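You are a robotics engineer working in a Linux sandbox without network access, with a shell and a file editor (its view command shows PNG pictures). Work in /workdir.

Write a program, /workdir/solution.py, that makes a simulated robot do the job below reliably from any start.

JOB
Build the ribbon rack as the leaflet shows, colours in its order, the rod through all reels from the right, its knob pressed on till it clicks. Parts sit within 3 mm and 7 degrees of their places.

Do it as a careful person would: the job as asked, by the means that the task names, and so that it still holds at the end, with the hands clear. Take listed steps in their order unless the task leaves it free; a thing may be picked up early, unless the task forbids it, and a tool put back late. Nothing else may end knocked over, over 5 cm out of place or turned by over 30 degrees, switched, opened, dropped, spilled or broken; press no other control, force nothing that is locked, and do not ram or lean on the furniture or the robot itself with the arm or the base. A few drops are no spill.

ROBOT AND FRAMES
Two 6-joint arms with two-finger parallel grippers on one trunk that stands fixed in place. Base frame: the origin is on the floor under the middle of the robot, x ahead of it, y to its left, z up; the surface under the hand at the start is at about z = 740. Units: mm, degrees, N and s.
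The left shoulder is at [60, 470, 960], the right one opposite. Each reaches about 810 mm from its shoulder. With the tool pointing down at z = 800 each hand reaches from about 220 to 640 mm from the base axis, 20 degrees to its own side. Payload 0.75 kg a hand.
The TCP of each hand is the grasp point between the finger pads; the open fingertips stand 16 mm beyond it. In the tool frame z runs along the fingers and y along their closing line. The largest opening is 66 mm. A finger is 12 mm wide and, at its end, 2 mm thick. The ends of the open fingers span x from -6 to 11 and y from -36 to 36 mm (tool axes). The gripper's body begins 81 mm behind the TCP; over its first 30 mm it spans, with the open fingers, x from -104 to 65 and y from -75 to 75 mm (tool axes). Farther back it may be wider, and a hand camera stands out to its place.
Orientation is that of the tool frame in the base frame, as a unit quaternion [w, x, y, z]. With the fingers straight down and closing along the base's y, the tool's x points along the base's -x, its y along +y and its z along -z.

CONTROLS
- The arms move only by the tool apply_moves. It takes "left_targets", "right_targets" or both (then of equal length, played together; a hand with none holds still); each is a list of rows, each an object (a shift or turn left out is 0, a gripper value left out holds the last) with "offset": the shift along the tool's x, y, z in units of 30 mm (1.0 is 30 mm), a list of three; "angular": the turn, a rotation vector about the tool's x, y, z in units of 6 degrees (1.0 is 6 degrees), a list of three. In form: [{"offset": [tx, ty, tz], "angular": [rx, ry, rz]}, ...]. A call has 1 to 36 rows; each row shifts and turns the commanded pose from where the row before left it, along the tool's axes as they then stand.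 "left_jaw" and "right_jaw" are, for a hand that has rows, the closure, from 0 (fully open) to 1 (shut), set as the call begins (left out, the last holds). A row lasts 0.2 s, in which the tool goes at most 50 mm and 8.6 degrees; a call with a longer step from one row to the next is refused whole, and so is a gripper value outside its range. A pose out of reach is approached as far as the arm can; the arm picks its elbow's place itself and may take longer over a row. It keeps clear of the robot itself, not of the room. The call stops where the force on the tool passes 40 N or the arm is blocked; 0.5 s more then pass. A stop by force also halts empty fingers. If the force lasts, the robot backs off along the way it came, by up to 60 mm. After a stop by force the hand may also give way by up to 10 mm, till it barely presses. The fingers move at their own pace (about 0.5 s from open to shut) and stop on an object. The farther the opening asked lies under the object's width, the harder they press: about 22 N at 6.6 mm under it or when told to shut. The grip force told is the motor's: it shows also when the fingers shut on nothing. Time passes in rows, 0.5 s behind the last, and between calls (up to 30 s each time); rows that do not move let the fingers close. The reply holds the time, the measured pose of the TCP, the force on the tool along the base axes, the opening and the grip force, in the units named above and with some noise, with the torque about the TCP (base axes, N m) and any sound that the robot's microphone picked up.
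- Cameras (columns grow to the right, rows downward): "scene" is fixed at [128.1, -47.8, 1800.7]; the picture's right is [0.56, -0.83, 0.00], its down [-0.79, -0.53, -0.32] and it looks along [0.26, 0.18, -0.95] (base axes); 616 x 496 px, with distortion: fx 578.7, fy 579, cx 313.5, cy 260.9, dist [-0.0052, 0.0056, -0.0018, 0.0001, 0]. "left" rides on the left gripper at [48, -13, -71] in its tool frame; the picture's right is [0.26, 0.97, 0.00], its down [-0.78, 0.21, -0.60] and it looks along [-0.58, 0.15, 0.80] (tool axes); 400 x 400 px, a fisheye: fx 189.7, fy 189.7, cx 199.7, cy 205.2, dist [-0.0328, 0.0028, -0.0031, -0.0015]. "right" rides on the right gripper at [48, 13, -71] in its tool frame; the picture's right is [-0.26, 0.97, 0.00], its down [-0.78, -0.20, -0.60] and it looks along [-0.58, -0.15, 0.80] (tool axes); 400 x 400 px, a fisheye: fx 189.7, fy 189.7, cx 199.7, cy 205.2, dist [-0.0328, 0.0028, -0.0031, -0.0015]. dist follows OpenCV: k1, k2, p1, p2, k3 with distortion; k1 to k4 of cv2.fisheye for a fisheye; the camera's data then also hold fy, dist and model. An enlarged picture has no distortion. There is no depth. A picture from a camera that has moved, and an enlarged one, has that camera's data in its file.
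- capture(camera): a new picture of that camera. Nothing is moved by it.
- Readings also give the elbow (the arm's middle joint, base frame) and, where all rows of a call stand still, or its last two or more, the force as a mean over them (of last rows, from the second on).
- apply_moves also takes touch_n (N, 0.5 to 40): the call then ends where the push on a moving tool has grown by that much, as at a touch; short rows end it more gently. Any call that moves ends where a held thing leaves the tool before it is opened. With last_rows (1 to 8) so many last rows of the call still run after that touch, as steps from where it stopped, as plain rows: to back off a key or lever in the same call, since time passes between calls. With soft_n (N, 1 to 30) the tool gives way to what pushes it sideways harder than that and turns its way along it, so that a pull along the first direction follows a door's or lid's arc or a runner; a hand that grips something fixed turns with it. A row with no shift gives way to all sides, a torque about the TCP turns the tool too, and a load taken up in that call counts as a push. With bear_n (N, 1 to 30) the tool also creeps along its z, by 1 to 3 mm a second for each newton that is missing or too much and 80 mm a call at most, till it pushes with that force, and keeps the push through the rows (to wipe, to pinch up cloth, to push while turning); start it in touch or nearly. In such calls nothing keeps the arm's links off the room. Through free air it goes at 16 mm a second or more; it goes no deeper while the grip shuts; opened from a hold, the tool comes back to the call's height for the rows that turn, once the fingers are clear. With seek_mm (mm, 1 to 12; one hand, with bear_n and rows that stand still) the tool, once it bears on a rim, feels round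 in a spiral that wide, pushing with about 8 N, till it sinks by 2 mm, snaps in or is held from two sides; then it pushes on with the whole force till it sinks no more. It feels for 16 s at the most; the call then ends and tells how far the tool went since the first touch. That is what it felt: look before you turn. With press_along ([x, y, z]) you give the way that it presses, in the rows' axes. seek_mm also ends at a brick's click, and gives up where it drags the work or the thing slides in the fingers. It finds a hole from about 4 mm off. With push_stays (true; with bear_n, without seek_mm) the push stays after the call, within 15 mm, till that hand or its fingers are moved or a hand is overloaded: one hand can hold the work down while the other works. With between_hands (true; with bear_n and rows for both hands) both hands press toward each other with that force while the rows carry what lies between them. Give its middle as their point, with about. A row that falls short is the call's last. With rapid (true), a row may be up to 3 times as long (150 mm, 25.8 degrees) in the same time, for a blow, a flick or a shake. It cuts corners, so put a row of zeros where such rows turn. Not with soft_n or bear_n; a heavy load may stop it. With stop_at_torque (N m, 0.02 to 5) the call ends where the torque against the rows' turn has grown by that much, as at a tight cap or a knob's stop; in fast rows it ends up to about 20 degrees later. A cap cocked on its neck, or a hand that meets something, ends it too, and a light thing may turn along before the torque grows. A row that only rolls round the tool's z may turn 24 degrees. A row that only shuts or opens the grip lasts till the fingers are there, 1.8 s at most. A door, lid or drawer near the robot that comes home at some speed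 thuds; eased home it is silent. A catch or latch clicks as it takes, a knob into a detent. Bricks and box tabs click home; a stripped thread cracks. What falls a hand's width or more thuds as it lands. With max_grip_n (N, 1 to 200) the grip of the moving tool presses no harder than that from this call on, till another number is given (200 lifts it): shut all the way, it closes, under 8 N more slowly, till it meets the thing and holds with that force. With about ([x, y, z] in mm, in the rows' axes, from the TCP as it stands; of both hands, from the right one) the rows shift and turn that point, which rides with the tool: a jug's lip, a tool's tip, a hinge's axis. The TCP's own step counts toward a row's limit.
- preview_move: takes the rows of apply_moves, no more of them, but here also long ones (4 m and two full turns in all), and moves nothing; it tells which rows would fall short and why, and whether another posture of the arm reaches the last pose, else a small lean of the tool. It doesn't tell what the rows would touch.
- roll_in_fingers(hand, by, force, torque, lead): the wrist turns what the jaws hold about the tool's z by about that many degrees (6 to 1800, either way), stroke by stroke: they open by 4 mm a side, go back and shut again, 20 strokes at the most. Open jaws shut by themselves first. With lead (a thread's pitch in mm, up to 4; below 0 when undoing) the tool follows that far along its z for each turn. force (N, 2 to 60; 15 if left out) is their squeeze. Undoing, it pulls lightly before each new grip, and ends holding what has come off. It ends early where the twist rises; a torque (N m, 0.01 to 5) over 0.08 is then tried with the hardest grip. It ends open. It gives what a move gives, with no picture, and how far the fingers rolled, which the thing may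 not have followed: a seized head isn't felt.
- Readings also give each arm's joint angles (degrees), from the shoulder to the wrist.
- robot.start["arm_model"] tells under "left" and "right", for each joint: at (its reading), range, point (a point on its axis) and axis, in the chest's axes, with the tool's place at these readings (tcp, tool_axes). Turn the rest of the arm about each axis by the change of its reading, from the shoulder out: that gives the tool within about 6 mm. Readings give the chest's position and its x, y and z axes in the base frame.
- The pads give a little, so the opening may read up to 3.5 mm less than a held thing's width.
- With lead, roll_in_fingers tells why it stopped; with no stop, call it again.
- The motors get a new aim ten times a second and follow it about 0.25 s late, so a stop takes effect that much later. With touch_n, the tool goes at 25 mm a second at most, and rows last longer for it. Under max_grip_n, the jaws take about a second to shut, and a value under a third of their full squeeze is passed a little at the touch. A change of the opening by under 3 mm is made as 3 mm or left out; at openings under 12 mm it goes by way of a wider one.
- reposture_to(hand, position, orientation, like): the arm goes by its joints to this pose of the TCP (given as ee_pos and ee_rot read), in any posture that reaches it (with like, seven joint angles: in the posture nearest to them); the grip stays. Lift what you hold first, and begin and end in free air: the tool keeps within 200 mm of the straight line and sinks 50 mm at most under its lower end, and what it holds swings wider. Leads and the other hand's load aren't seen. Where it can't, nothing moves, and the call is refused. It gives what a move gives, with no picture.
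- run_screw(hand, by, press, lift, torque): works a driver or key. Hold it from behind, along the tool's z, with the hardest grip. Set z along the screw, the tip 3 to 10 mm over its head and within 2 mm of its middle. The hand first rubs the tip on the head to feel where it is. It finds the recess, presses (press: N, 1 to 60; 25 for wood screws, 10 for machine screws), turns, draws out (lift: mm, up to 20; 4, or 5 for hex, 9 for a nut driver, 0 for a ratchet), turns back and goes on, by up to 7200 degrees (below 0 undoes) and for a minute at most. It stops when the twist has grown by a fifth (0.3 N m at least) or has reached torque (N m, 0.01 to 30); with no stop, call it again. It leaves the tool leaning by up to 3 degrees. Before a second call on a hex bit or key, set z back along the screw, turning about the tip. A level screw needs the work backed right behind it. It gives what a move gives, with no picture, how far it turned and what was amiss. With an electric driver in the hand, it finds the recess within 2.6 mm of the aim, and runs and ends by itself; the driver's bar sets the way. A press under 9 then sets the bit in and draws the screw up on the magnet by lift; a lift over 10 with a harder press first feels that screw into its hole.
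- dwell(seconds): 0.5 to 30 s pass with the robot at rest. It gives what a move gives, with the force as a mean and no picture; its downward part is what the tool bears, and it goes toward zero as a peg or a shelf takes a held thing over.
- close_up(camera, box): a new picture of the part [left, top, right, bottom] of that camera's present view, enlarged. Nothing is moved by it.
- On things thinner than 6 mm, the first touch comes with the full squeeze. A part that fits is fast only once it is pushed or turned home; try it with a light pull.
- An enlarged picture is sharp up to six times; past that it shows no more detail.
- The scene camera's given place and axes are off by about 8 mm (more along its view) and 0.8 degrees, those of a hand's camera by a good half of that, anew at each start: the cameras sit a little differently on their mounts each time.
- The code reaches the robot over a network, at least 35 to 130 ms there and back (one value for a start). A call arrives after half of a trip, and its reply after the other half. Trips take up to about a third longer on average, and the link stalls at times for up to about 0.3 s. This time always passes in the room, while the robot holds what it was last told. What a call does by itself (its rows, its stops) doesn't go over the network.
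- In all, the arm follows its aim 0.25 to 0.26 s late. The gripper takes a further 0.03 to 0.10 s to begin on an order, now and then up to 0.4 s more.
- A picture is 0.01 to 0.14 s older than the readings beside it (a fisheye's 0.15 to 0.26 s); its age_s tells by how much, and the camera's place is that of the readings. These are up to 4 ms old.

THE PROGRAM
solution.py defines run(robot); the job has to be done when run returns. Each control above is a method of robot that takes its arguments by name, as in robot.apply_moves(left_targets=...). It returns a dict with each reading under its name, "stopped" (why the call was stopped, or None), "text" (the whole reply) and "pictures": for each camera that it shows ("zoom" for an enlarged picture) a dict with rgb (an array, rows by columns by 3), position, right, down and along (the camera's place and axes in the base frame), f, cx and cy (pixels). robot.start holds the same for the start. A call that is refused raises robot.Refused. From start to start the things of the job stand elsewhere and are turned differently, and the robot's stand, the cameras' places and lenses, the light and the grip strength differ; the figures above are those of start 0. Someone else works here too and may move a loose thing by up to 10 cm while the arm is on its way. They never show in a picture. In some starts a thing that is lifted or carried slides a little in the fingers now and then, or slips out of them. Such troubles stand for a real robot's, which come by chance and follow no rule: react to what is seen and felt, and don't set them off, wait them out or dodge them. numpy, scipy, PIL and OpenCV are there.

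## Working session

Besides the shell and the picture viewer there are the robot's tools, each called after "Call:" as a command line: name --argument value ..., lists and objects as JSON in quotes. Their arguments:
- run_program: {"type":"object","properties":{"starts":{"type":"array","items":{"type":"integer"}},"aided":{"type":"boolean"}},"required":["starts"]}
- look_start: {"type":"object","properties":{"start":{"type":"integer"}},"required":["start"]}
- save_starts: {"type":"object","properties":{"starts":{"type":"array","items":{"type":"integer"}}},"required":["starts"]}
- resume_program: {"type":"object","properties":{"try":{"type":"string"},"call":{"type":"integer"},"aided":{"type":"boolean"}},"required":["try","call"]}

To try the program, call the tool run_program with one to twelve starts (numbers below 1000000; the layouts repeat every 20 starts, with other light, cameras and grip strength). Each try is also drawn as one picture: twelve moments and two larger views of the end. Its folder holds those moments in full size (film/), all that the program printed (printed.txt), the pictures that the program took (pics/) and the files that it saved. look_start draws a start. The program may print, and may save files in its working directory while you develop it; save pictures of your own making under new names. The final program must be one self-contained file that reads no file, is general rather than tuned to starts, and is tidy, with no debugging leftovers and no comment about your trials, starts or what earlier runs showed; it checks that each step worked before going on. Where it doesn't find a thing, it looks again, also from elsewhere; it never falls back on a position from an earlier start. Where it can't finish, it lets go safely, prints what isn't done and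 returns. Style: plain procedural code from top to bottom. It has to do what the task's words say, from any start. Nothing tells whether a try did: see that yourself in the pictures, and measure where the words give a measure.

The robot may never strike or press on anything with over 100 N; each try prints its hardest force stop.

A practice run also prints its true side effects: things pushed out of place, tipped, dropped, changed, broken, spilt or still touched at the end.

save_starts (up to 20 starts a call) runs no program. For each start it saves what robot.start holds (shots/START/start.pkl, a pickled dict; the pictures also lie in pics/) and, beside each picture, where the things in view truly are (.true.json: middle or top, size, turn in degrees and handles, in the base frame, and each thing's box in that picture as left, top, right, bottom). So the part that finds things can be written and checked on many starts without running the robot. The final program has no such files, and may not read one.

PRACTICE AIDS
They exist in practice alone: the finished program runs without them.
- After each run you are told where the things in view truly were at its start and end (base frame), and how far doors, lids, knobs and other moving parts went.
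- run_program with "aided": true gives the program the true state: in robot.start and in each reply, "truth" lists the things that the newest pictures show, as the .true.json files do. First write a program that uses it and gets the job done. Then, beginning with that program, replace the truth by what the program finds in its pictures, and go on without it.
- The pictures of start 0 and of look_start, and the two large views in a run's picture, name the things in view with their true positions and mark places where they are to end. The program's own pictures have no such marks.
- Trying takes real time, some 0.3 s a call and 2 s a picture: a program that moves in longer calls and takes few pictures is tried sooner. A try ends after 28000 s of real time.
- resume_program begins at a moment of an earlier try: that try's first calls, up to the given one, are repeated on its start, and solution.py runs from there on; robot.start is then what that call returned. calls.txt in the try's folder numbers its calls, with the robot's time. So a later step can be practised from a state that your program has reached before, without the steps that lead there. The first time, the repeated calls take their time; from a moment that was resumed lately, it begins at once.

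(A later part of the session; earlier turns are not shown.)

```bash
cd /workdir/dev; cat src/steps.py
```

```text
# ---------------------------------------------------------------- putting the parts in

def in_rack(w, hand, T):
    """The tool pose at which the part in a hand has the pose T in the rack."""
    return carrying(w, hand, where(w, "base") @ T)


def take(w, name, goals, limits=(1.5, 1.2, 1.5)):
    """Lifts a part with the grip that suits it best where it lies and in one of its poses in the rack.
    A part that lies awkwardly is turned first."""
    hand, grips = fitting_grips(name)
    if held(w, hand) == name and min(np.linalg.norm(six(w["value"][name] @ grip) * np.repeat([1, 40], 3)) for grip in grips) < 20:
        return
    for _ in range(4):
        if w["parent"][name] not in SIDE:
            ready(w, hand)
            others, options = standing(w, (name,)), []
            for k, grip in enumerate(grips):
                taking, twin = easiest(hand, name, where(w, name), grip, others)
                placing = max(ease(hand, where(w, "base") @ T @ grip, span(name, grip)[1], others) for T in goals)
                if taking > (-10 if w["parent"][name] else 2):
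                    options.append((min(taking, placing) - 0.05 * k, grip, twin))
            if options:
                _, grip, twin = max(options, key=lambda option: option[0])
                anchor(w, hand)
                grasp(w, hand, name, grip, limits, twin)
                move(w, hand, [raised(where(w, hand), 30)], 40)
                check_grip(w, hand)
                return
        shift_part(w, name)
    raise Trouble("the %s hand cannot get at the %s" % (hand, name))


def rolled(w, hand, seat, rise):
    """The seat of the round part in a hand, rolled so that the hand comes from above, as far as it can reach."""
    def worth(T):
        _, back, down = (T @ inv(w["value"][held(w, hand)]))[:3, 2] * [1, 1, -1]
        return min(room_at(hand, raised(in_rack(w, hand, T), rise)), 15) - 20 * abs(np.arctan2(back, down))

    return max((seat @ turn(EX, a) for a in range(-180, 180, 4)), key=worth)


def see_work(w, hand, corners, names=(), camera=None):
    """Looks at a part of the rack, and at how the part in the hand stands to it."""
    check_grip(w, hand)
    name, camera = held(w, hand), camera or hand
    view = snap(w, camera, apply(where(w, "base"), corners))
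    if not observe(w, camera, view, "base"):
        raise lost(w, "base")
    see_held(w, camera, view, name)
    for other in names:
        observe(w, camera, view, other)


def line_up(w, hand, T, point, limits, degrees=1.2):
    """Brings a point of the part in a hand to where it is when the part has the pose T in the rack."""
    return settle(w, hand, in_rack(w, hand, T), where(w, "base"), limits, apply(w["value"][held(w, hand)], point), degrees)


def check_seat(w, hand, name, spread, corners):
    """Looks at a part that was let go, and returns how it stands to its seat."""
    jostle(w, "base")
    hang(w, name, "base", w["value"][name], spread)
    expect(w, hand, apply(where(w, "base"), corners), ["base", name])
    return inv(SEAT[name]) @ w["value"][name]


def seat_plate(w, name):
    """Sets an end or a divider in its slot: the front corner goes in first and finds the slot's end."""
    hand, seat = "left", SEAT[name]
    half, lean = (46, 4) if kind_of(name) == "end" else (30, 6)
    corner, foot = -half * EY, np.array([-half * EY, half * EY])
    region = box_corners(seat[0, 3] + np.array([-45, 45]), (-58, 50), (0, 75))

    def leaning(back, depth, degrees=lean):
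        return seat @ shift(0, back - half, BASE_TOP - SLOT_FLOOR - depth) @ turn(EX, degrees) @ shift(y=half)

    take(w, name, [leaning(3, 0)], (2, 1, 2))
    travel(w, hand, in_rack(w, hand, leaning(3, -30)))
    for _ in range(4):
        see_work(w, hand, region)
        move(w, hand, [in_rack(w, hand, leaning(3, -6))], 40)
        see_work(w, hand, region)
        line_up(w, hand, leaning(3, -5), corner, (0.6, 1.5, 3))
        move(w, hand, [in_rack(w, hand, T) for T in (
            leaning(3, 5), leaning(-1.5, 5.5), leaning(-1, 8, 0), leaning(0, 11.5, 0))], 20)
        jostle(w, "base")
        loosen(w, name, 3 * slip_of(w, name))
        see_work(w, hand, region)
        if apply(between(w, "base", name), foot)[:, 2].max() < SLOT_FLOOR + 4.5:
            break
        move(w, hand, [raised(where(w, hand), 25)], 40)
    else:
        raise Trouble("the %s does not go into its slot" % name)
    release(w, hand, "base")
    move(w, hand, [raised(where(w, hand), 40), drawn_in(hand, where(w, "base") @ shift(20, 0, 45) @ between(w, "base", hand))])
    w["value"][name] = seat
    off = check_seat(w, hand, name, spread_of([0.3, 0.7, 2], [3, 1.5, 0.4]), region)
    if apply(off, foot)[:, 2].max() > 2.5:
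        raise Trouble("the %s is not down in its slot" % name)


def seat_reel(w, name):
    """Lowers a reel, held across its width, between its two plates."""
    hand, seat = "left", SEAT[name]
    x = seat[0, 3]
    plates = [n for n in SEAT if kind_of(n) in ("end", "divider") and abs(SEAT[n][0, 3] - x) < 20]
    region = box_corners((x - 45, x + 45), (-58, 58), (0, 110))
    take(w, name, [seat @ turn(EX, a) for a in range(-20, 21, 10)], (1.5, 1, 1.5))
    seat = rolled(w, hand, seat, 85)
    travel(w, hand, in_rack(w, hand, raised(seat, 85)))
    for _ in range(4):
        see_work(w, hand, region, plates)
        move(w, hand, [in_rack(w, hand, raised(seat, 70))], 40)
        see_work(w, hand, region, plates)
        faces = [apply(w["value"][n], [body_of(n)["half"][0] * np.sign(x - SEAT[n][0, 3]), 0, 73])[0] for n in plates]
        midway = shift(np.mean(faces) - x) @ seat
        line_up(w, hand, raised(midway, 69), -29 * seat[2, :3], (0.6, 2, 4))
        move(w, hand, [in_rack(w, hand, raised(midway, 50))], 25)
        see_work(w, hand, region)
        if between(w, "base", name)[2, 3] < REEL_Z + 55:
            break
        move(w, hand, [raised(where(w, hand), 22)], 40)
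    else:
        raise Trouble("the %s does not go between its plates" % name)
    move(w, hand, [in_rack(w, hand, raised(seat, 25))], 30)
    move(w, hand, [in_rack(w, hand, raised(seat, -0.5))], 30)
    release(w, hand, "base")
    move(w, hand, [where(w, hand) @ shift(z=-15), lifted(hand, where(w, hand) @ shift(z=-15), 45)])
    w["value"][name] = SEAT[name]
    off = check_seat(w, hand, name, spread_of([1, 1.5, 2], [0.01, 1.5, 1.5]), region)
    if np.any(np.array([abs(off[0, 3]), abs(off[1, 3]), off[2, 3]]) > (4, 3, 3)):
        raise Trouble("the %s does not sit on its ribs" % name)


def rattle(w):
    """Allows for the rack having been touched: the ends lean in their slots, and the base slides."""
    jostle(w, "base")
    for name in ("end 0", "end 1"):
        loosen(w, name, spread_of([0.2, 0.2, 0.1], [0.05, 2, 0.1]))


ROD_TIP = -ROD_LENGTH * EX


def rod_tip(w):
    return apply(between(w, "base", "rod"), ROD_TIP)


def threaded(w):
    """Whether the rod's tip is in the rack or through it."""
    x, y, z = rod_tip(w)
    return -125 < x < 92 and np.hypot(y - ROD_Y, z - ROD_Z) < 14 and between(w, "base", "rod")[0, 0] > 0.9


def hold_rod(w):
    """Takes hold of the head of the rod, which is in the rack."""
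    if held(w, "right") != "rod":
        ready(w, "right")
        grip = GRIPS["rod"][0]
        grasp(w, "right", "rod", grip, twin=easiest("right", "rod", where(w, "rod"), grip, standing(w, ("rod",)))[1])


def pull_rod(w):
    """Draws the rod straight out of the rack."""
    hold_rod(w)
    move(w, "right", [carrying(w, "right", where(w, "rod") @ shift(112 - rod_tip(w)[0]))], 25)
    jostle(w, "base", 6, 2)


def thread_rod(w, name):
    """Holds the rod by its head and feeds it through the rack from the right, a bay at a time."""
    hand = "right"
    if threaded(w):
        pull_rod(w)
    take(w, name, [SEAT[name] @ turn(EX, a) for a in (0, 15, -15)])
    seat = rolled(w, hand, SEAT[name], 0)

    def tip_at(x, dy=0.0, dz=0.0):
        return shift(x + ROD_LENGTH - seat[0, 3], dy, dz) @ seat

    def see_tip():
        rattle(w)
        see_work(w, hand, box_corners((0, rod_tip(w)[0] + 150), (-58, 58), (0, 84)), ["end 1"], "left")
        if rod_tip(w)[0] > 60:
            look(w, hand, apply(where(w, "base"), box_corners((84, 150), (-30, 58), (0, 84))), ["end 1", name])

    travel(w, hand, in_rack(w, hand, tip_at(115, 0, 10)))
    base = where(w, "base")
    watch(w, "left", apply(base, (80, ROD_Y, ROD_Z)), base[:3, :3] @ [0.1, 1, -0.7], gripper(in_rack(w, hand, seat), 42))
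    see_tip()
    for _ in range(5):
        move(w, hand, [in_rack(w, hand, tip_at(92))], 30)
        see_tip()
        line_up(w, hand, tip_at(91), ROD_TIP, (3, 1, 1), 0.8)
        move(w, hand, [in_rack(w, hand, tip_at(72, 0, 1))], 20)
        see_tip()
        if rod_tip(w)[0] < 78:
            break
    else:
        raise Trouble("the rod does not find the first hole")
    drift = np.zeros(2)
    for x in (56, 31, 0, -31, -62, -102):
        for aside in ((0, 0.5), (0, 2.5), (2, 1), (-2, 1), (0, -2)):
            move(w, hand, [in_rack(w, hand, tip_at(x, *(aside - drift)))], 20)
            jostle(w, "base", 3, 1)
            expect(w, "left", corners_of(w, "base"), ["base"])
            if rod_tip(w)[0] < x + 6:
                drift += 0.7 * ((between(w, "base", name) - seat)[1:3, 3] - aside)
                break
            move(w, hand, [in_rack(w, hand, tip_at(rod_tip(w)[0] + 10))], 20)
        else:
            raise Trouble("the rod does not get through")
    rattle(w)
    watch(w, "left", apply(base, (-95, ROD_Y, ROD_Z)), base[:3, :3] @ [0.3, 1, -0.7])
    see_work(w, hand, box_corners((-110, -30), (-58, 58), (0, 84)), ["end 0"], "left")
    if between(w, "base", name)[0, 3] > seat[0, 3] + 2.5:
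        raise Trouble("the rod is not home")


STIFFNESS = np.array([1.35, 4.3, 4.1, 1.15, 2.1, 0.2])
MOST_LEAD = np.radians(7.1)


def squeeze(w, pushes, bias):
    """One step of pressing: each hand is kept at a pose and leads it by as much as its force takes.
    Tells whether the arms could press harder."""
    aims, spare = {}, True
    for hand, (goal, force) in pushes.items():
        q = reading_for(w, hand, goal)
        T, points, axes = chain(hand, q)
        lead = np.radians(np.cross(axes, apply(T, PINCH) - points) @ force / 1000 / STIFFNESS)
        bias[hand] = bias[hand] + 0.5 * (q - w["joints"][hand])
        share = min(1, MOST_LEAD / np.abs(lead + bias[hand] + q - w["joints"][hand]).max())
        aims[hand] = [q + lead_of(hand, q)[0] + share * lead + bias[hand]] * 3
        spare = spare and share > 0.85
    try:
        command(w, aims)
    except Trouble:
        return False
    return spare


def press_knob(w, name):
    """Sets the knob on the rod's tip and presses it home against the right hand, which holds the rod's head."""
    hand = "left"
    region = box_corners((-130, -30), (-58, 58), (0, 84))
    if w["parent"][name] == "rod":
        return
    take(w, name, [SEAT[name] @ R for R in ROLLS])
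    hold_rod(w)
    seat = rolled(w, hand, SEAT[name], 20)
    travel(w, hand, in_rack(w, hand, shift(-35, 0, 15) @ seat))
    for x in (-26, -19):
        see_work(w, hand, region, ["end 0", "rod"])
        move(w, hand, [in_rack(w, hand, shift(x) @ seat)], 30)
    see_work(w, hand, region, ["end 0", "rod"])
    line_up(w, hand, shift(-19) @ seat, 10 * EX, (2.5, 0.9, 0.9))
    move(w, hand, [in_rack(w, hand, shift(-2) @ seat)], 15)
    rattle(w)
    see_work(w, hand, region, ["end 0"])
    axis, holding = where(w, "base")[:3, 0], where(w, "right")
    bias, w["clicked"] = {h: np.zeros(6) for h in SIDE}, False
    for force in range(2, 29, 2):
        along = between(w, "base", name)[0, 3] - seat[0, 3]
        pushes = {hand: (in_rack(w, hand, shift(along) @ seat), force * axis), "right": (holding, -force * axis)}
        if not squeeze(w, pushes, bias) or w["clicked"]:
            break
    if w["clicked"]:
        hang(w, name, "rod", inv(SEAT["rod"]) @ SEAT[name], spread_of([0.2, 0.5, 0.5], [0.01, 1, 1]))
    command(w, {h: led(w, h, [w["joints"][h]] * 3) for h in SIDE})
    if held(w, hand):
        raise Trouble("the knob does not click home")
    set_jaw(w, hand, SPANS[name][1])
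    move(w, hand, [where(w, hand) @ shift(z=-30)])


def offsets_along_rod(w):
    """Looks how far the knob and each of the reels are to the right of their places."""
    jostle(w, "base", 2, 0.7)
    rattle(w)
    for name in REELS:
        hang(w, name, "base", SEAT[name], spread_of([2, 0.7, 0.7], [0.01, 1.5, 1.5]))
    loosen(w, "rod", spread_of([1, 0.3, 0.3], 0.2))
    region = apply(where(w, "base"), box_corners((-110, 100), (-58, 58), (0, 84)))
    if not all(look(w, "left", region, ["base", "knob", "end 0", "end 1"] + REELS)[:2]):
        raise Trouble("the camera does not show the knob on the rack")
    return np.array([(between(w, "base", name) - SEAT[name])[0, 3] for name in ["knob"] + REELS])


def centre_rod(w):
    """The rod drags the reels and tips the plates. It is run to the left stop, where all lie the same
    way, and then drawn back to the middle."""
    def draw(mm):
        settle(w, "right", pose(mm * base[:3, 0]) @ where(w, "right"), base, (0.5, 3, 3), degrees=3, tries=5)

    hold_rod(w)
    base = where(w, "base")
    watch(w, "left", apply(base, (-30, ROD_Y, ROD_Z)), base[:3, :3] @ [0.1, 1, -1.5])
    draw(min(-0.6, -3.8 - offsets_along_rod(w)[0]))
    for _ in range(4):
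        off = offsets_along_rod(w).mean()
        if abs(off) < 0.7:
            break
        draw(-0.9 * off)
    release(w, "right", "base")
    move(w, "right", [where(w, "right") @ shift(z=-30)])
    if abs(offsets_along_rod(w).mean()) > 1.6:
        raise Trouble("the rod does not rest in the middle")


def lay_bar(w, name):
    """Lays the guide bar in the notches of the two ends."""
    hand = "right"
    region = box_corners((-100, 100), (-58, 20), (0, 100))
    seats = [SEAT[name] @ F for F in FLIPS]

    def see_bar():
        for camera in ("right", "left"):
            see_work(w, hand, region, ["end 0", "end 1"], camera)

    take(w, name, seats, (3, 1.2, 1.5))
    seat = max(seats, key=lambda T: room_at(hand, in_rack(w, hand, T)))
    travel(w, hand, in_rack(w, hand, raised(seat, 35)))
    base = where(w, "base")
    watch(w, "left", apply(base, (-70, NOTCH_Y, 75)), base[:3, :3] @ [0.2, 1, -0.6], gripper(in_rack(w, hand, seat), 25), (170, 200))
    for _ in range(4):
        see_bar()
        move(w, hand, [in_rack(w, hand, raised(seat, 18))], 30)
        see_bar()
        line_up(w, hand, raised(seat, 18), np.zeros(3), (0.8, 0.7, 3), 0.8)
        move(w, hand, [in_rack(w, hand, raised(seat, -1))], 20)
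        see_bar()
        if apply(between(w, "base", name), [80 * EX, -80 * EX])[:, 2].max() < seat[2, 3] + 4:
            break
        move(w, hand, [raised(where(w, hand), 25)], 40)
    else:
        raise Trouble("the bar does not go into its notches")
    release(w, hand, "base")
    move(w, hand, [lifted(hand, where(w, hand), 50)])
    w["value"][name] = seat
    off = check_seat(w, "left", name, spread_of([2, 1, 2], [1, 1, 0.5]), region)
    if abs(off[0, 3]) > 2.2 or apply(off, [80 * EX, -80 * EX])[:, 2].max() > 3:
        raise Trouble("the bar does not lie in its place")
```

```bash
cd /workdir/dev; cat src/debug.py; cat t_plan.py t_s3.py lib.py ed.py
```

```text
# ======== DEV ONLY
import pickle, time as _time
from PIL import Image as _Image
np.set_printoptions(precision=2,suppress=True,linewidth=200)
_LOG=open('log.txt','w'); _N=[0]; _CALLS=[]; _SHOT={}; _QUIET=[0]
def dbg(*a):
    print('[%d]'%_N[0],*a,file=_LOG,flush=True)
class _Wrap:
    def __init__(s,r): s._r=r; s.start=r.start; s.Refused=r.Refused
    def __getattr__(s,n):
        def f(**k):
            try: r=getattr(s._r,n)(**k)
            except s.Refused as e:
                dbg('REFUSED',n,e); _CALLS.append((n,k,str(e))); raise
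            _N[0]+=1
            _CALLS.append((n,k,{a:({c:{x:y for x,y in p.items() if x!='rgb'} for c,p in b.items()} if a=='pictures' else b) for a,b in r.items()}))
            if r.get('stopped'): dbg('STOPPED',r['stopped'])
            extra=[] if 'truth' in r and not 'heard' in r['text'] else [l[:200] for l in r['text'].split('\n') if 'click' in l or not l.startswith(('time','left','right','chest','stopped')) and 'of its own' not in l and l!='taken']
            if extra: dbg('TEXT',extra)
            return r
        return f
def _draw(w,camera,view,name,fit,shape=None):
    key=id(view)
    if key not in _SHOT:
        _SHOT.clear()
        _SHOT[key]=(view,'ov_%04d_%s.jpg'%(_N[0],camera[0]),cv2.resize(view['rgb'],None,fx=1.5,fy=1.5,interpolation=cv2.INTER_CUBIC),[])
    _,fn,im,names=_SHOT[key]
    shape=shape or (finger_shape(opening(w,name)) if name in SIDE else shape_of(name))
    col=[(0,255,0),(0,255,255),(255,255,0),(255,0,255)][len(names)%4]; names.append(name)
    pts=visible_edges(view,shape,fit['pose'],screens(w,camera,name))[0]
    for u in project(view,apply(fit['pose'],pts)) if len(pts) else []:
        cv2.circle(im,(int(((u[0]+.5)*1.5-.5)*16),int(((u[1]+.5)*1.5-.5)*16)),11,col,-1,cv2.LINE_AA,4)
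    cv2.putText(im,'%d %s %.2f'%(_N[0],name,fit['match']),(4,14*len(names)),0,.45,col,1,cv2.LINE_AA)
    _Image.fromarray(im).save(fn,quality=88)
_match=match
def match(w,camera,view,name,*a,**k):
    t=_time.time()
    fit=_match(w,camera,view,name,*a,**k)
    if fit is None: dbg('  match',camera,name,None)
    else:
        dbg('  match',camera,name,'n',fit['count'],'m %.2f odd %.1f'%(fit['match'],fit['odd']),'chg',fit['change']*[1,1,1,57.3,57.3,57.3],'sd',np.sqrt(np.diag(np.linalg.inv(np.linalg.inv(fit['spread'])+fit['info'])))*[1,1,1,57.3,57.3,57.3],'%.1fs'%(_time.time()-t))
        if not _QUIET[0]:
            _draw(w,camera,view,name,fit,*a[:1])
    return fit
_best_pose=best_pose; _observe=observe
def best_pose(*a,**k):
    _QUIET[0]=1
    try: return _best_pose(*a,**k)
    finally: _QUIET[0]=0
def observe(*a,**k):
    _QUIET[0]=0
    return _observe(*a,**k)
_likely=likely_poses
def likely_poses(*a):
    t=_time.time(); r=_likely(*a); dbg('  likely',len(a[4]),[(round(float(s),2),T[:3,3].round().tolist(),round(yaw_of(T))) for s,T in sorted(r,key=lambda o:-o[0])[:3]],'%.1fs'%(_time.time()-t)); return r
_find=find
def find(w,name,*a,**k):
    dbg('FIND',name); r=_find(w,name,*a,**k); T=where(w,name); dbg('FOUND',name,r[0],T[:3,3].round(1),'yaw %.1f'%yaw_of(T),'up',T[2,:3]); return r
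_settle=settle
def settle(w,hand,goal,frame,limits,point=PINCH,*a,**k):
    n=_N[0]; o0=miss(w,hand,goal,point); R=frame[:3,:3].T
    ok=_settle(w,hand,goal,frame,limits,point,*a,**k); o=miss(w,hand,goal,point)
    dbg('  settle',hand,ok,_N[0]-n,'from',R@o0[0],R@np.degrees(o0[1]),'to',R@o[0],R@np.degrees(o[1]))
    return ok
_travel=travel
def travel(w,hand,goal,*a,**k):
    t=_time.time(); _travel(w,hand,goal,*a,**k); o=miss(w,hand,goal,PINCH)
    dbg('  travel',hand,'at',where(w,hand)[:3,3].round(1),'miss',o[0],np.degrees(o[1]),'room %.0f'%room_at(hand,goal),'w',opening(w,hand),'%.1fs'%(_time.time()-t))
_set_jaw=set_jaw
def set_jaw(w,hand,width):
    _set_jaw(w,hand,width); dbg('  jaw',hand,width,opening(w,hand),w['reply'][hand+'_grip_force'])
_DEG=np.array([1,1,1,57.3,57.3,57.3])
_see_work=see_work
def see_work(w,hand,*a,**k):
    _see_work(w,hand,*a,**k); n=held(w,hand); dbg('  WORK',n,six(inv(SEAT[n])@between(w,'base',n))*_DEG)
_check_seat=check_seat
def check_seat(w,hand,name,*a,**k):
    r=_check_seat(w,hand,name,*a,**k); dbg('  SEAT',name,six(r)*_DEG); return r
_move=move
def move(w,hand,goals,*a,**k):
    _move(w,hand,goals,*a,**k); o=miss(w,hand,goals[-1],PINCH)
    dbg('  move',hand,'at',where(w,hand)[:3,3].round(1),'miss',o[0],np.degrees(o[1]),'F',w['reply'][hand+'_force'],'w',opening(w,hand))
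_squeeze=squeeze
def squeeze(w,pushes,bias):
    r=_squeeze(w,pushes,bias); dbg('  press %.0f'%np.linalg.norm(pushes['left'][1]),r,'knob',(between(w,'base','knob')-SEAT['knob'])[:3,3],'rod',(between(w,'base','rod')-SEAT['rod'])[:3,3],w['reply']['left_mean force'],w['reply']['right_mean force']); return r
_centre_rod=centre_rod
def centre_rod(w):
    _centre_rod(w); dbg('  CENTRED',{n:round(float((between(w,'base',n)-SEAT[n])[0,3]),1) for n in list(SEAT)[:13]})
def save_world(w):
    pickle.dump({k:v for k,v in w.items() if k not in ('robot','reply')},open('w_%d.pkl'%_N[0],'wb'))
def load_world(robot):
    """resume: /workdir/dev/resume.txt lists run folders; the one whose saved time fits is taken"""
    import glob
    best=None
    for line in open('/workdir/dev/resume.txt').read().split('\n'):
        if line.strip():
            run,n=line.split(); w=pickle.load(open('/workdir/runs/%s/w_%s.pkl'%(run,n),'rb'))
            d=sum(np.linalg.norm(w['read'][h][:3,3]-robot.start[h+'_ee_pos']) for h in SIDE)
            if best is None or d<best[0]: best=(d,w,int(n),run)
    d,w,n,run=best; _N[0]=n; w['robot']=robot; take_reply(w,robot.start); dbg('RESUMED',run,n,d)
    return w
_print=print
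def print(*a,**k):
    if 'file' in k: return _print(*a,**k)
    dbg('PRINT',*a); _print('[%d]'%_N[0],*[str(x)[:130] for x in a])
def _stepwrap(d,f):
    def g(w,*a):
        dbg('STEP',d); w['todo']=d; save_world(w); return f(w,*a)
    return g
STEPS[:]=[(d,_stepwrap(d,globals()[f.__name__]),*a) for d,f,*a in STEPS]
_regroup=regroup
def regroup(w):
    dbg('REGROUP'); save_world(w); _regroup(w)
_easiest=easiest
def easiest(hand,name,T,grip,others):
    return _easiest(hand,name,T,grip,others)
_grasp=grasp
def grasp(w,hand,name,grip,limits=(1.5,1.2,1.5),twin=np.eye(4)):
    T=where(w,name)@twin@grip
    dbg('GRASP',hand,name,'ease %.1f'%ease(hand,T,span(name,grip)[1],standing(w,(name,))),'z',T[:3,2],'y',T[:3,1]); _grasp(w,hand,name,grip,limits,twin)
_plan_shift=plan_shift
def plan_shift(w,name,*a):
    t=_time.time(); r=_plan_shift(w,name,*a); dbg('SHIFT',name,r[0],'to',r[3][:3,3],'up',r[3][2,:3],'tool z',(r[3]@r[1])[:3,2],'%.1fs'%(_time.time()-t)); return r
_choose_site=choose_site
def choose_site(w):
    r=_choose_site(w); T=where(w,'base'); dbg('SITE',(r[:2,3],yaw_of(r)),'now',T[:2,3],yaw_of(T)); return r
import os as _os, json as _json
_CFG=_json.load(open('/workdir/dev/inject.json')) if _os.path.exists('/workdir/dev/inject.json') else {}
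_RNG=[None]; _DROPS={}; _INTRAVEL=[0]; _ROBOT=[None]
_travel2=travel
def travel(w,hand,goal,*a,**k):
    _INTRAVEL[0]=1
    try: return _travel2(w,hand,goal,*a,**k)
    finally: _INTRAVEL[0]=0
_follow=follow
def follow(w,hand,poses,width=None):
    n=held(w,hand)
    if _INTRAVEL[0] and n in SEAT and _DROPS.get(n,0)<_CFG.get('most',1) and _RNG[0].random()<_CFG.get(kind_of(n),0):
        _DROPS[n]=_DROPS.get(n,0)+1; k=int(_RNG[0].integers(1,min(len(poses),_CFG.get('rows',14))+1))
        dbg('INJECT',n,'row',k,'of',len(poses)); _print('[%d] INJECT'%_N[0],n)
        _follow(w,hand,poses[:k]); _follow(w,hand,poses[k-1:k+2],min(66,opening(w,hand)+20)); _set_jaw(w,hand,0); anchor(w,hand)
        raise Trouble('injected drop')
    return _follow(w,hand,poses,width)
def _truth(kind=None):
    r=_ROBOT[0]
    return r.capture(camera='scene').get('truth') if 'truth' in r.start else None
_NAMES={'end':'rack end','divider':'rack divider','rod':'reel rod','knob':'rod knob','bar':'guide bar','base':'ribbon rack base'}
def _true_of(w,name,tr):
    key=_NAMES.get(kind_of(name)) or (RIBBONS[int(name[-1])]+' satin reel' if name in REELS else name)
    c=middle_of(w,name); ts=sorted((t for t in tr if key in t['name']),key=lambda t:np.linalg.norm(t['centre']-c))
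    return (np.round(c-ts[0]['centre'],1),ts[0]['centre'],ts[0]['yaw'],ts[0]['tilt']) if ts else None
_find2=find
def find(w,name):
    again=name in w['value'] and name in SEAT
    try: return _find2(w,name)
    finally:
        if again and 'truth' in _ROBOT[0].start: dbg('  TRUE',name,_true_of(w,name,_ROBOT[0]._r_capture()))
def _judge(tr):
    b=[t for t in tr if t['name']=='ribbon rack base'][0]; B=inv(shift(*b['centre'][:2],TABLE)@turn(EZ,b['yaw']))
    P={n:[apply(B,t['centre']) for t in tr if k in t['name']] for n in SEAT for k in [_NAMES.get(kind_of(n)) or RIBBONS[int(n[-1])]+' satin']}
    out={}
    for n in SEAT:
        goal=apply(SEAT[n],body_of(n)['centre']); out[n]=min((p-goal for p in P[n]),key=np.linalg.norm,default=np.full(3,99.))
    worst=max(out,key=lambda n:np.linalg.norm(out[n]))
    dbg('JUDGE',{n:v.round(1).tolist() for n,v in out.items()})
    _print('worst',worst,out[worst].round(1),'x:',' '.join('%.1f'%out[n][0] for n in SEAT))
_run=run
def run(robot):
    r=_Wrap(robot); _ROBOT[0]=r; r._r_capture=lambda: r.capture(camera='scene')['truth']
    _RNG[0]=np.random.default_rng([int(abs(x)*10) for x in robot.start['left_ee_pos']]+[int(robot.start['pictures']['scene']['rgb'].sum()),_CFG.get('seed',0)])
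    try:
        _run(r)
        if 'truth' in robot.start: _judge(r._r_capture())
    except Exception:
        import traceback; dbg(traceback.format_exc()); raise
    finally:
        import resource; u=resource.getrusage(resource.RUSAGE_SELF)
        dbg('END'); _print('calls',_N[0],'cpu %.0f rss %.0f'%(u.ru_utime+u.ru_stime,u.ru_maxrss/1024)); pickle.dump(dict(start=robot.start,calls=_CALLS),open('calls.pkl','wb'))
from lib import *
import time, layouts
g=lib('geo','shape','parts','fit','belief','room','move','grip','find','handle','site','steps','main','truth'); globals().update({k:v for k,v in g.items() if not k.startswith('__')})
def world(n):
    class R: start=pickle.load(open(f'/workdir/shots/{n}/start.pkl','rb'))
    w=new_world(R); init_truth(w,layouts.things(n))
    fence=w['patch']; table=((WORKTOP[:, :2] @ fence[:, :2].T + fence[:, 2]).max(axis=1) < 30).reshape(WORKTOP_CELLS).astype(np.uint8)
    w["table"] = 5 * cv2.distanceTransform(np.pad(table, 1), cv2.DIST_L2, 3)[1:-1, 1:-1]
    return w
def lay(w,name,lie,x,y,yaw):
    L=turn(EZ,yaw)@lie; T=shift(x,y,TABLE-apply(L,body_of(name)['skin'])[:,2].min())@L; hang(w,name,None,T,spread_of(1,1))
if __name__=='__main__':
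    w=world(int(sys.argv[1]))
    t=time.time(); s=choose_site(w); print('site',None if s is None else (s[:2,3],yaw_of(s)),time.time()-t)
    for name in SEAT:
        hand,grips=fitting_grips(name); t=time.time()
        print(name,[int(easiest(hand,name,where(w,name),gr,standing(w,(name,)))[0]) for gr in grips],'%.1fs'%(time.time()-t))
    x,y=float(sys.argv[2]),float(sys.argv[3])
    for name in ('divider 1','end 0','reel 2','knob','rod','bar'):
        keep=(w['parent'][name],w['value'][name])
        for lie in STABLE.get(kind_of(name),[shift()]):
          for yaw in (20,130,260):
            lay(w,name,lie,x,y,yaw); hand,grips=fitting_grips(name); out=[]; t=time.time()
            for _ in range(4):
                others=standing(w,(name,))
                if max(easiest(hand,name,where(w,name),gr,others)[0] for gr in grips)>2: out.append('ok'); break
                try: h,gr,tw,T=plan_shift(w,name,others,lambda T: any(easiest(hand,name,T,k,others)[0]>15 for k in grips))
                except Trouble as e: out.append('FAIL'); break
                out.append('%s z%.2f>%.2f %s up%s'%(h[0],(where(w,name)@tw@gr)[2,2],(T@gr)[2,2],T[:2,3].round(),T[2,:3].round().astype(int))); hang(w,name,None,T,spread_of(1,1))
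            print(name,lie[2,:3].round().astype(int),yaw,out,'%.1fs'%(time.time()-t))
        hang(w,name,*keep,spread_of(1,1))
from t_plan import *
for n in range(20):
    w=world(n); f=lambda k:'%4.0f %4.0f %4.0f'%(*where(w,k)[:2,3],(yaw_of(where(w,k))+180)%180-180 if k!='base' else yaw_of(where(w,k)))
    s=choose_site(w)
    oth=[(body_of(k),where(w,k)) for k in ('stand','cradle','rest','rod')]
    print('%2d'%n,'| stand',f('stand'),'| cradle',f('cradle'),'| rest',f('rest'),'| base',f('base'),'| site %4.0f %4.0f %4.0f'%(*s[:2,3],yaw_of(s)),'free %.0f'%gap([(BODIES['base'],s)],oth),'room %.0f'%min(room_at(h,s@P) for h,ps in RACK_WORK.items() for P in ps))
T=flat_pose(280,-70,-100)
for t in (16,22,28,34,40,48):
    P=T@grip_at((80,0,120),90,t); print(t,room_at('left',P),np.degrees(joints_for('left',P)[0]),joints_for('left',P)[1])
import pickle,sys,numpy as np
np.set_printoptions(precision=2,suppress=True,linewidth=200)
def lib(*mods):
    g={}
    for m in mods: exec(compile(open('/workdir/dev/src/%s.py'%m).read(),m+'.py','exec'),g)
    return g
def sub(f,a,b,c=1):
    s=open('/workdir/dev/src/'+f).read(); assert s.count(a)>=1,(f,a); open('/workdir/dev/src/'+f,'w').write(s.replace(a,b) if c==0 else s.replace(a,b,c))
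```

```bash
cd /workdir/dev; cat t_s2.py plan.py layouts.py src/truth.py; python3 t_s3.py; ls ../runs/023_start11 | head -50
```

```text
from plan import *
w=load(sys.argv[1])
oth=[(body_of(n),where(w,n)) for n in ('stand','cradle','rest','rod','leaflet')]
res=[]
for x in range(260,520,10):
  for y in range(-140,60,10):
    for yaw in range(-140,-70,5):
        T=flat_pose(x,y,yaw)
        r=[room_at(h,T@P) for h,ps in RACK_WORK.items() for P in ps]
        if min(r)<-45: continue
        f=gap([(BODIES['base'],T)],oth)
        if f<8: continue
        gr=[gap(gripper(T@P,42),ROBOT,30) for h,ps in RACK_WORK.items() for P in ps]
        res.append((min(min(r),min(gr)-10),x,y,yaw,f,np.round(r),np.round(gr)))
for r in sorted(res,key=lambda r:-r[0])[:14]: print('%.0f %d %d %d free %.0f'%r[:5],r[5],r[6])
# top-view drawing of a saved world
from lib import *
import cv2
g=lib('geo','shape','parts','fit','belief','room','move','grip','find','handle','site','steps','main'); globals().update({k:v for k,v in g.items() if not k.startswith('__')})
def load(path):
    w=pickle.load(open(path,'rb')); w['reply']={h+'_grip_width':66 for h in SIDE}; return w
def draw(w,extra=(),S=1.0):
    im=np.full((int(640*S),int(1200*S),3),255,np.uint8)
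    px=lambda p: np.column_stack([(600-p[:,1])*S,(740-p[:,0])*S]).astype(np.int32)
    if 'table' in w:
        for p,t in zip(px(WORKTOP),w['table'].ravel()):
            if t>0: cv2.circle(im,tuple(map(int,p)),1,(200,200,200),-1)
    for b,T in ROBOT: cv2.polylines(im,[cv2.convexHull(px(apply(T,b['skin'])))],True,(0,0,0),1)
    for n in w['things']:
        p=px(corners_of(w,n)); cv2.polylines(im,[cv2.convexHull(p)],True,(200,0,0),1)
        if w['parent'][n] is None: cv2.putText(im,n,tuple(map(int,p.mean(0))),0,.4,(0,0,200),1)
    for b,T in extra: cv2.polylines(im,[cv2.convexHull(px(apply(T,b['skin'])))],True,(0,160,0),1)
    return im
if __name__=='__main__':
    from PIL import Image
    w=load(sys.argv[1]); Image.fromarray(draw(w,[(BODIES['base'],choose_site(w))])).save('v.png')
import json,numpy as np,cv2
def things(n):
    T={}
    for c in ['scene','left','right']:
        for t in json.load(open(f'/workdir/shots/{n}/pics/000_{c}.true.json'))['things']:
            T.setdefault((t['name'],tuple(t['centre'])),t)
    return list(T.values())
if __name__=='__main__':
    S=0.33
    W=np.full((4*250,5*400,3),255,np.uint8)
    names=set()
    for n in range(20):
        im=np.full((250,400,3),255,np.uint8)
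        P=lambda x,y:(int(200-y*S),int(250-x*S))
        for s in (470,-470): cv2.circle(im,P(60,s),int(595*S),(200,200,200),1)
        for t in things(n):
            names.add((t['name'],tuple(t['size'])))
            a=np.radians(t['yaw']);sx,sy,sz=t['size']
            if 'reel' in t['name'] and 'satin' in t['name']: sx,sy=24,58
            if t['name']=='reel rod': sx,sy=10,202
            u=np.array([np.cos(a),np.sin(a)]);v=np.array([-u[1],u[0]])
            c=np.array(t['centre'][:2])
            pts=np.array([P(*(c+i*u*sx/2+j*v*sy/2)) for i,j in[(-1,-1),(1,-1),(1,1),(-1,1)]])
            col={'ribbon rack base':(180,100,255),'reel rod':(0,160,220),'guide bar':(0,0,120),'rod knob':(0,0,0)}.get(t['name'],(50,120,50))
            cv2.polylines(im,[pts],True,col,1,cv2.LINE_AA)
            if t['name']=='ribbon rack base': cv2.circle(im,P(*(c-v*45)),3,col,-1)
        cv2.putText(im,str(n),(5,20),0,0.6,(0,0,0));cv2.rectangle(im,(0,0),(399,249),(0,0,0))
        W[n//5*250:n//5*250+250,n%5*400:n%5*400+400]=im
    cv2.imwrite('/workdir/dev/v.png',W);print(names)


# ======== DEV ONLY: start from the truth
def init_truth(w,things,rest=None):
    tr={}
    for t in things: tr.setdefault(t['name'],[]).append(t)
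    def put(name,T): hang(w,name,None,T,upright_spread(T,2,.2,.1,1))
    t=tr['ribbon rack base'][0]; put('base',flat_pose(*t['centre'][:2],t['yaw']))
    ends=sorted(tr['rack end'],key=lambda t:-t['centre'][1])
    S=flat_pose(*np.mean([t['centre'][:2] for t in ends],0),ends[0]['yaw']); put('stand',S)
    for n,x in zip(['end 0','divider 3','divider 2','divider 1','divider 0','end 1'],range(-100,101,40)):
        hang(w,n,'stand',shift(x,0,6),spread_of([.3,.7,.1],[.1,.4,.3]))
    R={c:np.array(tr[c+' satin reel'][0]['centre'],float) for c in RIBBONS}
    order=sorted(R,key=lambda c:-R[c][1]); d=R[order[-1]]-R[order[0]]
    put('cradle',flat_pose(*R[order[2]][:2],np.degrees(np.arctan2(d[1],d[0]))))
    for k,c in enumerate(order): hang(w,'reel %d'%RIBBONS.index(c),'cradle',shift(54*k-108,0,38),spread_of([1,.4,.3],[.01,.5,1]))
    t=tr['rod knob'][0]; put('knob',shift(*t['centre'])@turn(EY,90))
    t=tr['reel rod'][0]; T=shift(*t['centre'])@turn(EZ,t['yaw']-90)@shift(83); put('rod',T)
    put('rest',T@shift(-70,-30,-20))
    t=tr['guide bar'][0]; put('bar',shift(*t['centre'])@turn(EZ,t['yaw']))
    w['colour']=dict(zip(REELS,RIBBONS))
    put('leaflet',flat_pose(700,50,-90))
    w['patch']=ConvexHull(np.vstack([corners_of(w,n)[:,:2] for n in w['things']])).equations
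 0 | stand  446  394  -81 | cradle  300  317  -98 | rest  350 -292  -61 | base  445   25  164 | site  450   30 -100 free 30 room 32
 1 | stand  485  202 -109 | cradle  288  331  -80 | rest  338 -324 -110 | base  331  -23  168 | site  340  -20 -105 free 30 room 29
 2 | stand  442  273  -91 | cradle  260  316  -91 | rest  258 -286  -65 | base  387  -14   71 | site  390  -10 -105 free 30 room 32
 3 | stand  506  286  -73 | cradle  316  358  -91 | rest  297 -248  -97 | base  501   16  -12 | site  450   30 -100 free 28 room 32
 4 | stand  558  329 -109 | cradle  355  308 -108 | rest  358 -288  -87 | base  498  -14 -107 | site  470   30 -100 free 30 room 20
 5 | stand  558  246  -81 | cradle  396  326 -105 | rest  414 -334  -91 | base  449  -22  100 | site  420    0 -105 free 30 room 29
 6 | stand  497  220  -84 | cradle  229  152  -90 | rest  293 -351  -98 | base  453  -69   70 | site  380   60  -75 free 30 room 31
 7 | stand  490  152 -103 | cradle  323  219 -113 | rest  294 -295  -94 | base  457  -72   11 | site  350  -50 -110 free 13 room 19
 8 | stand  450  300  -93 | cradle  296  155  -85 | rest  363 -380 -106 | base  482   -3  -77 | site  450   30 -100 free 30 room 32
 9 | stand  572  269  -97 | cradle  336  293  -97 | rest  411 -337 -118 | base  420  -39  121 | site  390  -20 -110 free 30 room 29
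10 | stand  530  307 -104 | cradle  334  329 -110 | rest  334 -287 -125 | base  488   31 -134 | site  450   30 -100 free 30 room 32
11 | stand  454  120 -105 | cradle  262  193 -100 | rest  245 -403  -97 | base  451 -273  -86 | site  340  110 -100 free 3 room 25
12 | stand  530  330  -81 | cradle  395  316  -92 | rest  340 -323  -88 | base  510   10  -68 | site  450   30 -100 free 30 room 32
13 | stand  423  387  -84 | cradle  242  331  -99 | rest  327 -226 -109 | base  386  114    1 | site  370   90  -85 free 30 room 29
14 | stand  487  218  -73 | cradle  260  215  -77 | rest  399 -395  -66 | base  354 -127 -138 | site  390  -20 -110 free 27 room 29
15 | stand  519  351  -82 | cradle  320  371 -106 | rest  312 -279  -66 | base  483   27  -72 | site  450   30 -100 free 30 room 32
16 | stand  532  210  -98 | cradle  413  296  -91 | rest  304 -232 -108 | base  495  -59 -111 | site  350    0  -95 free 27 room 31
17 | stand  500  285  -96 | cradle  315  346  -98 | rest  465 -215  -83 | base  515   30  -95 | site  420   40 -105 free 29 room 40
18 | stand  586  328  -77 | cradle  368  198  -87 | rest  353 -226 -105 | base  569  -10  -62 | site  480   30 -105 free 20 room 16
19 | stand  462  244 -117 | cradle  267  295  -84 | rest  262 -300  -84 | base  456  -60 -102 | site  400  -10 -105 free 30 room 29
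16 -33.49243668863653 [-76.    69.41  11.24  14.6   92.61 -64.46] -30.49243668863653
22 -24.278652079296307 [-77.77  69.91  11.24  20.29  90.15 -66.15] -21.278652079296307
28 -15.693771008435078 [-79.51  70.63  11.24  26.11  87.84 -68.12] -12.693771008435078
34 -16.712267639070618 [-81.2   71.57  11.24  32.06  85.7  -70.37] -4.860252351411532
40 -5.994557620376385 [-82.81  68.    20.79  38.58  79.99 -75.9 ] 2.1052741178604037
48 4.973259220621248 [-84.79  64.34  31.94  48.08  74.51 -84.45] 9.857617302867766
calls.pkl
calls.txt
film
film.png
log.txt
ov_0006_s.jpg
ov_0007_s.jpg
ov_0009_s.jpg
ov_0010_s.jpg
ov_0011_s.jpg
ov_0012_s.jpg
ov_0013_s.jpg
ov_0014_s.jpg
ov_0015_s.jpg
ov_0016_s.jpg
ov_0017_s.jpg
ov_0018_s.jpg
ov_0019_s.jpg
ov_0020_s.jpg
ov_0021_s.jpg
ov_0022_s.jpg
ov_0023_s.jpg
ov_0024_s.jpg
ov_0025_s.jpg
ov_0027_r.jpg
ov_0029_r.jpg
ov_0031_r.jpg
ov_0033_r.jpg
ov_0035_r.jpg
ov_0037_r.jpg
ov_0039_r.jpg
ov_0047_r.jpg
ov_0052_r.jpg
ov_0054_l.jpg
ov_0056_l.jpg
ov_0058_l.jpg
ov_0060_l.jpg
ov_0063_l.jpg
ov_0066_l.jpg
ov_0068_l.jpg
ov_0073_l.jpg
ov_0078_l.jpg
ov_0081_r.jpg
ov_0083_r.jpg
ov_0090_r.jpg
ov_0093_l.jpg
ov_0095_l.jpg
ov_0101_l.jpg
ov_0104_l.jpg
ov_0106_l.jpg
```

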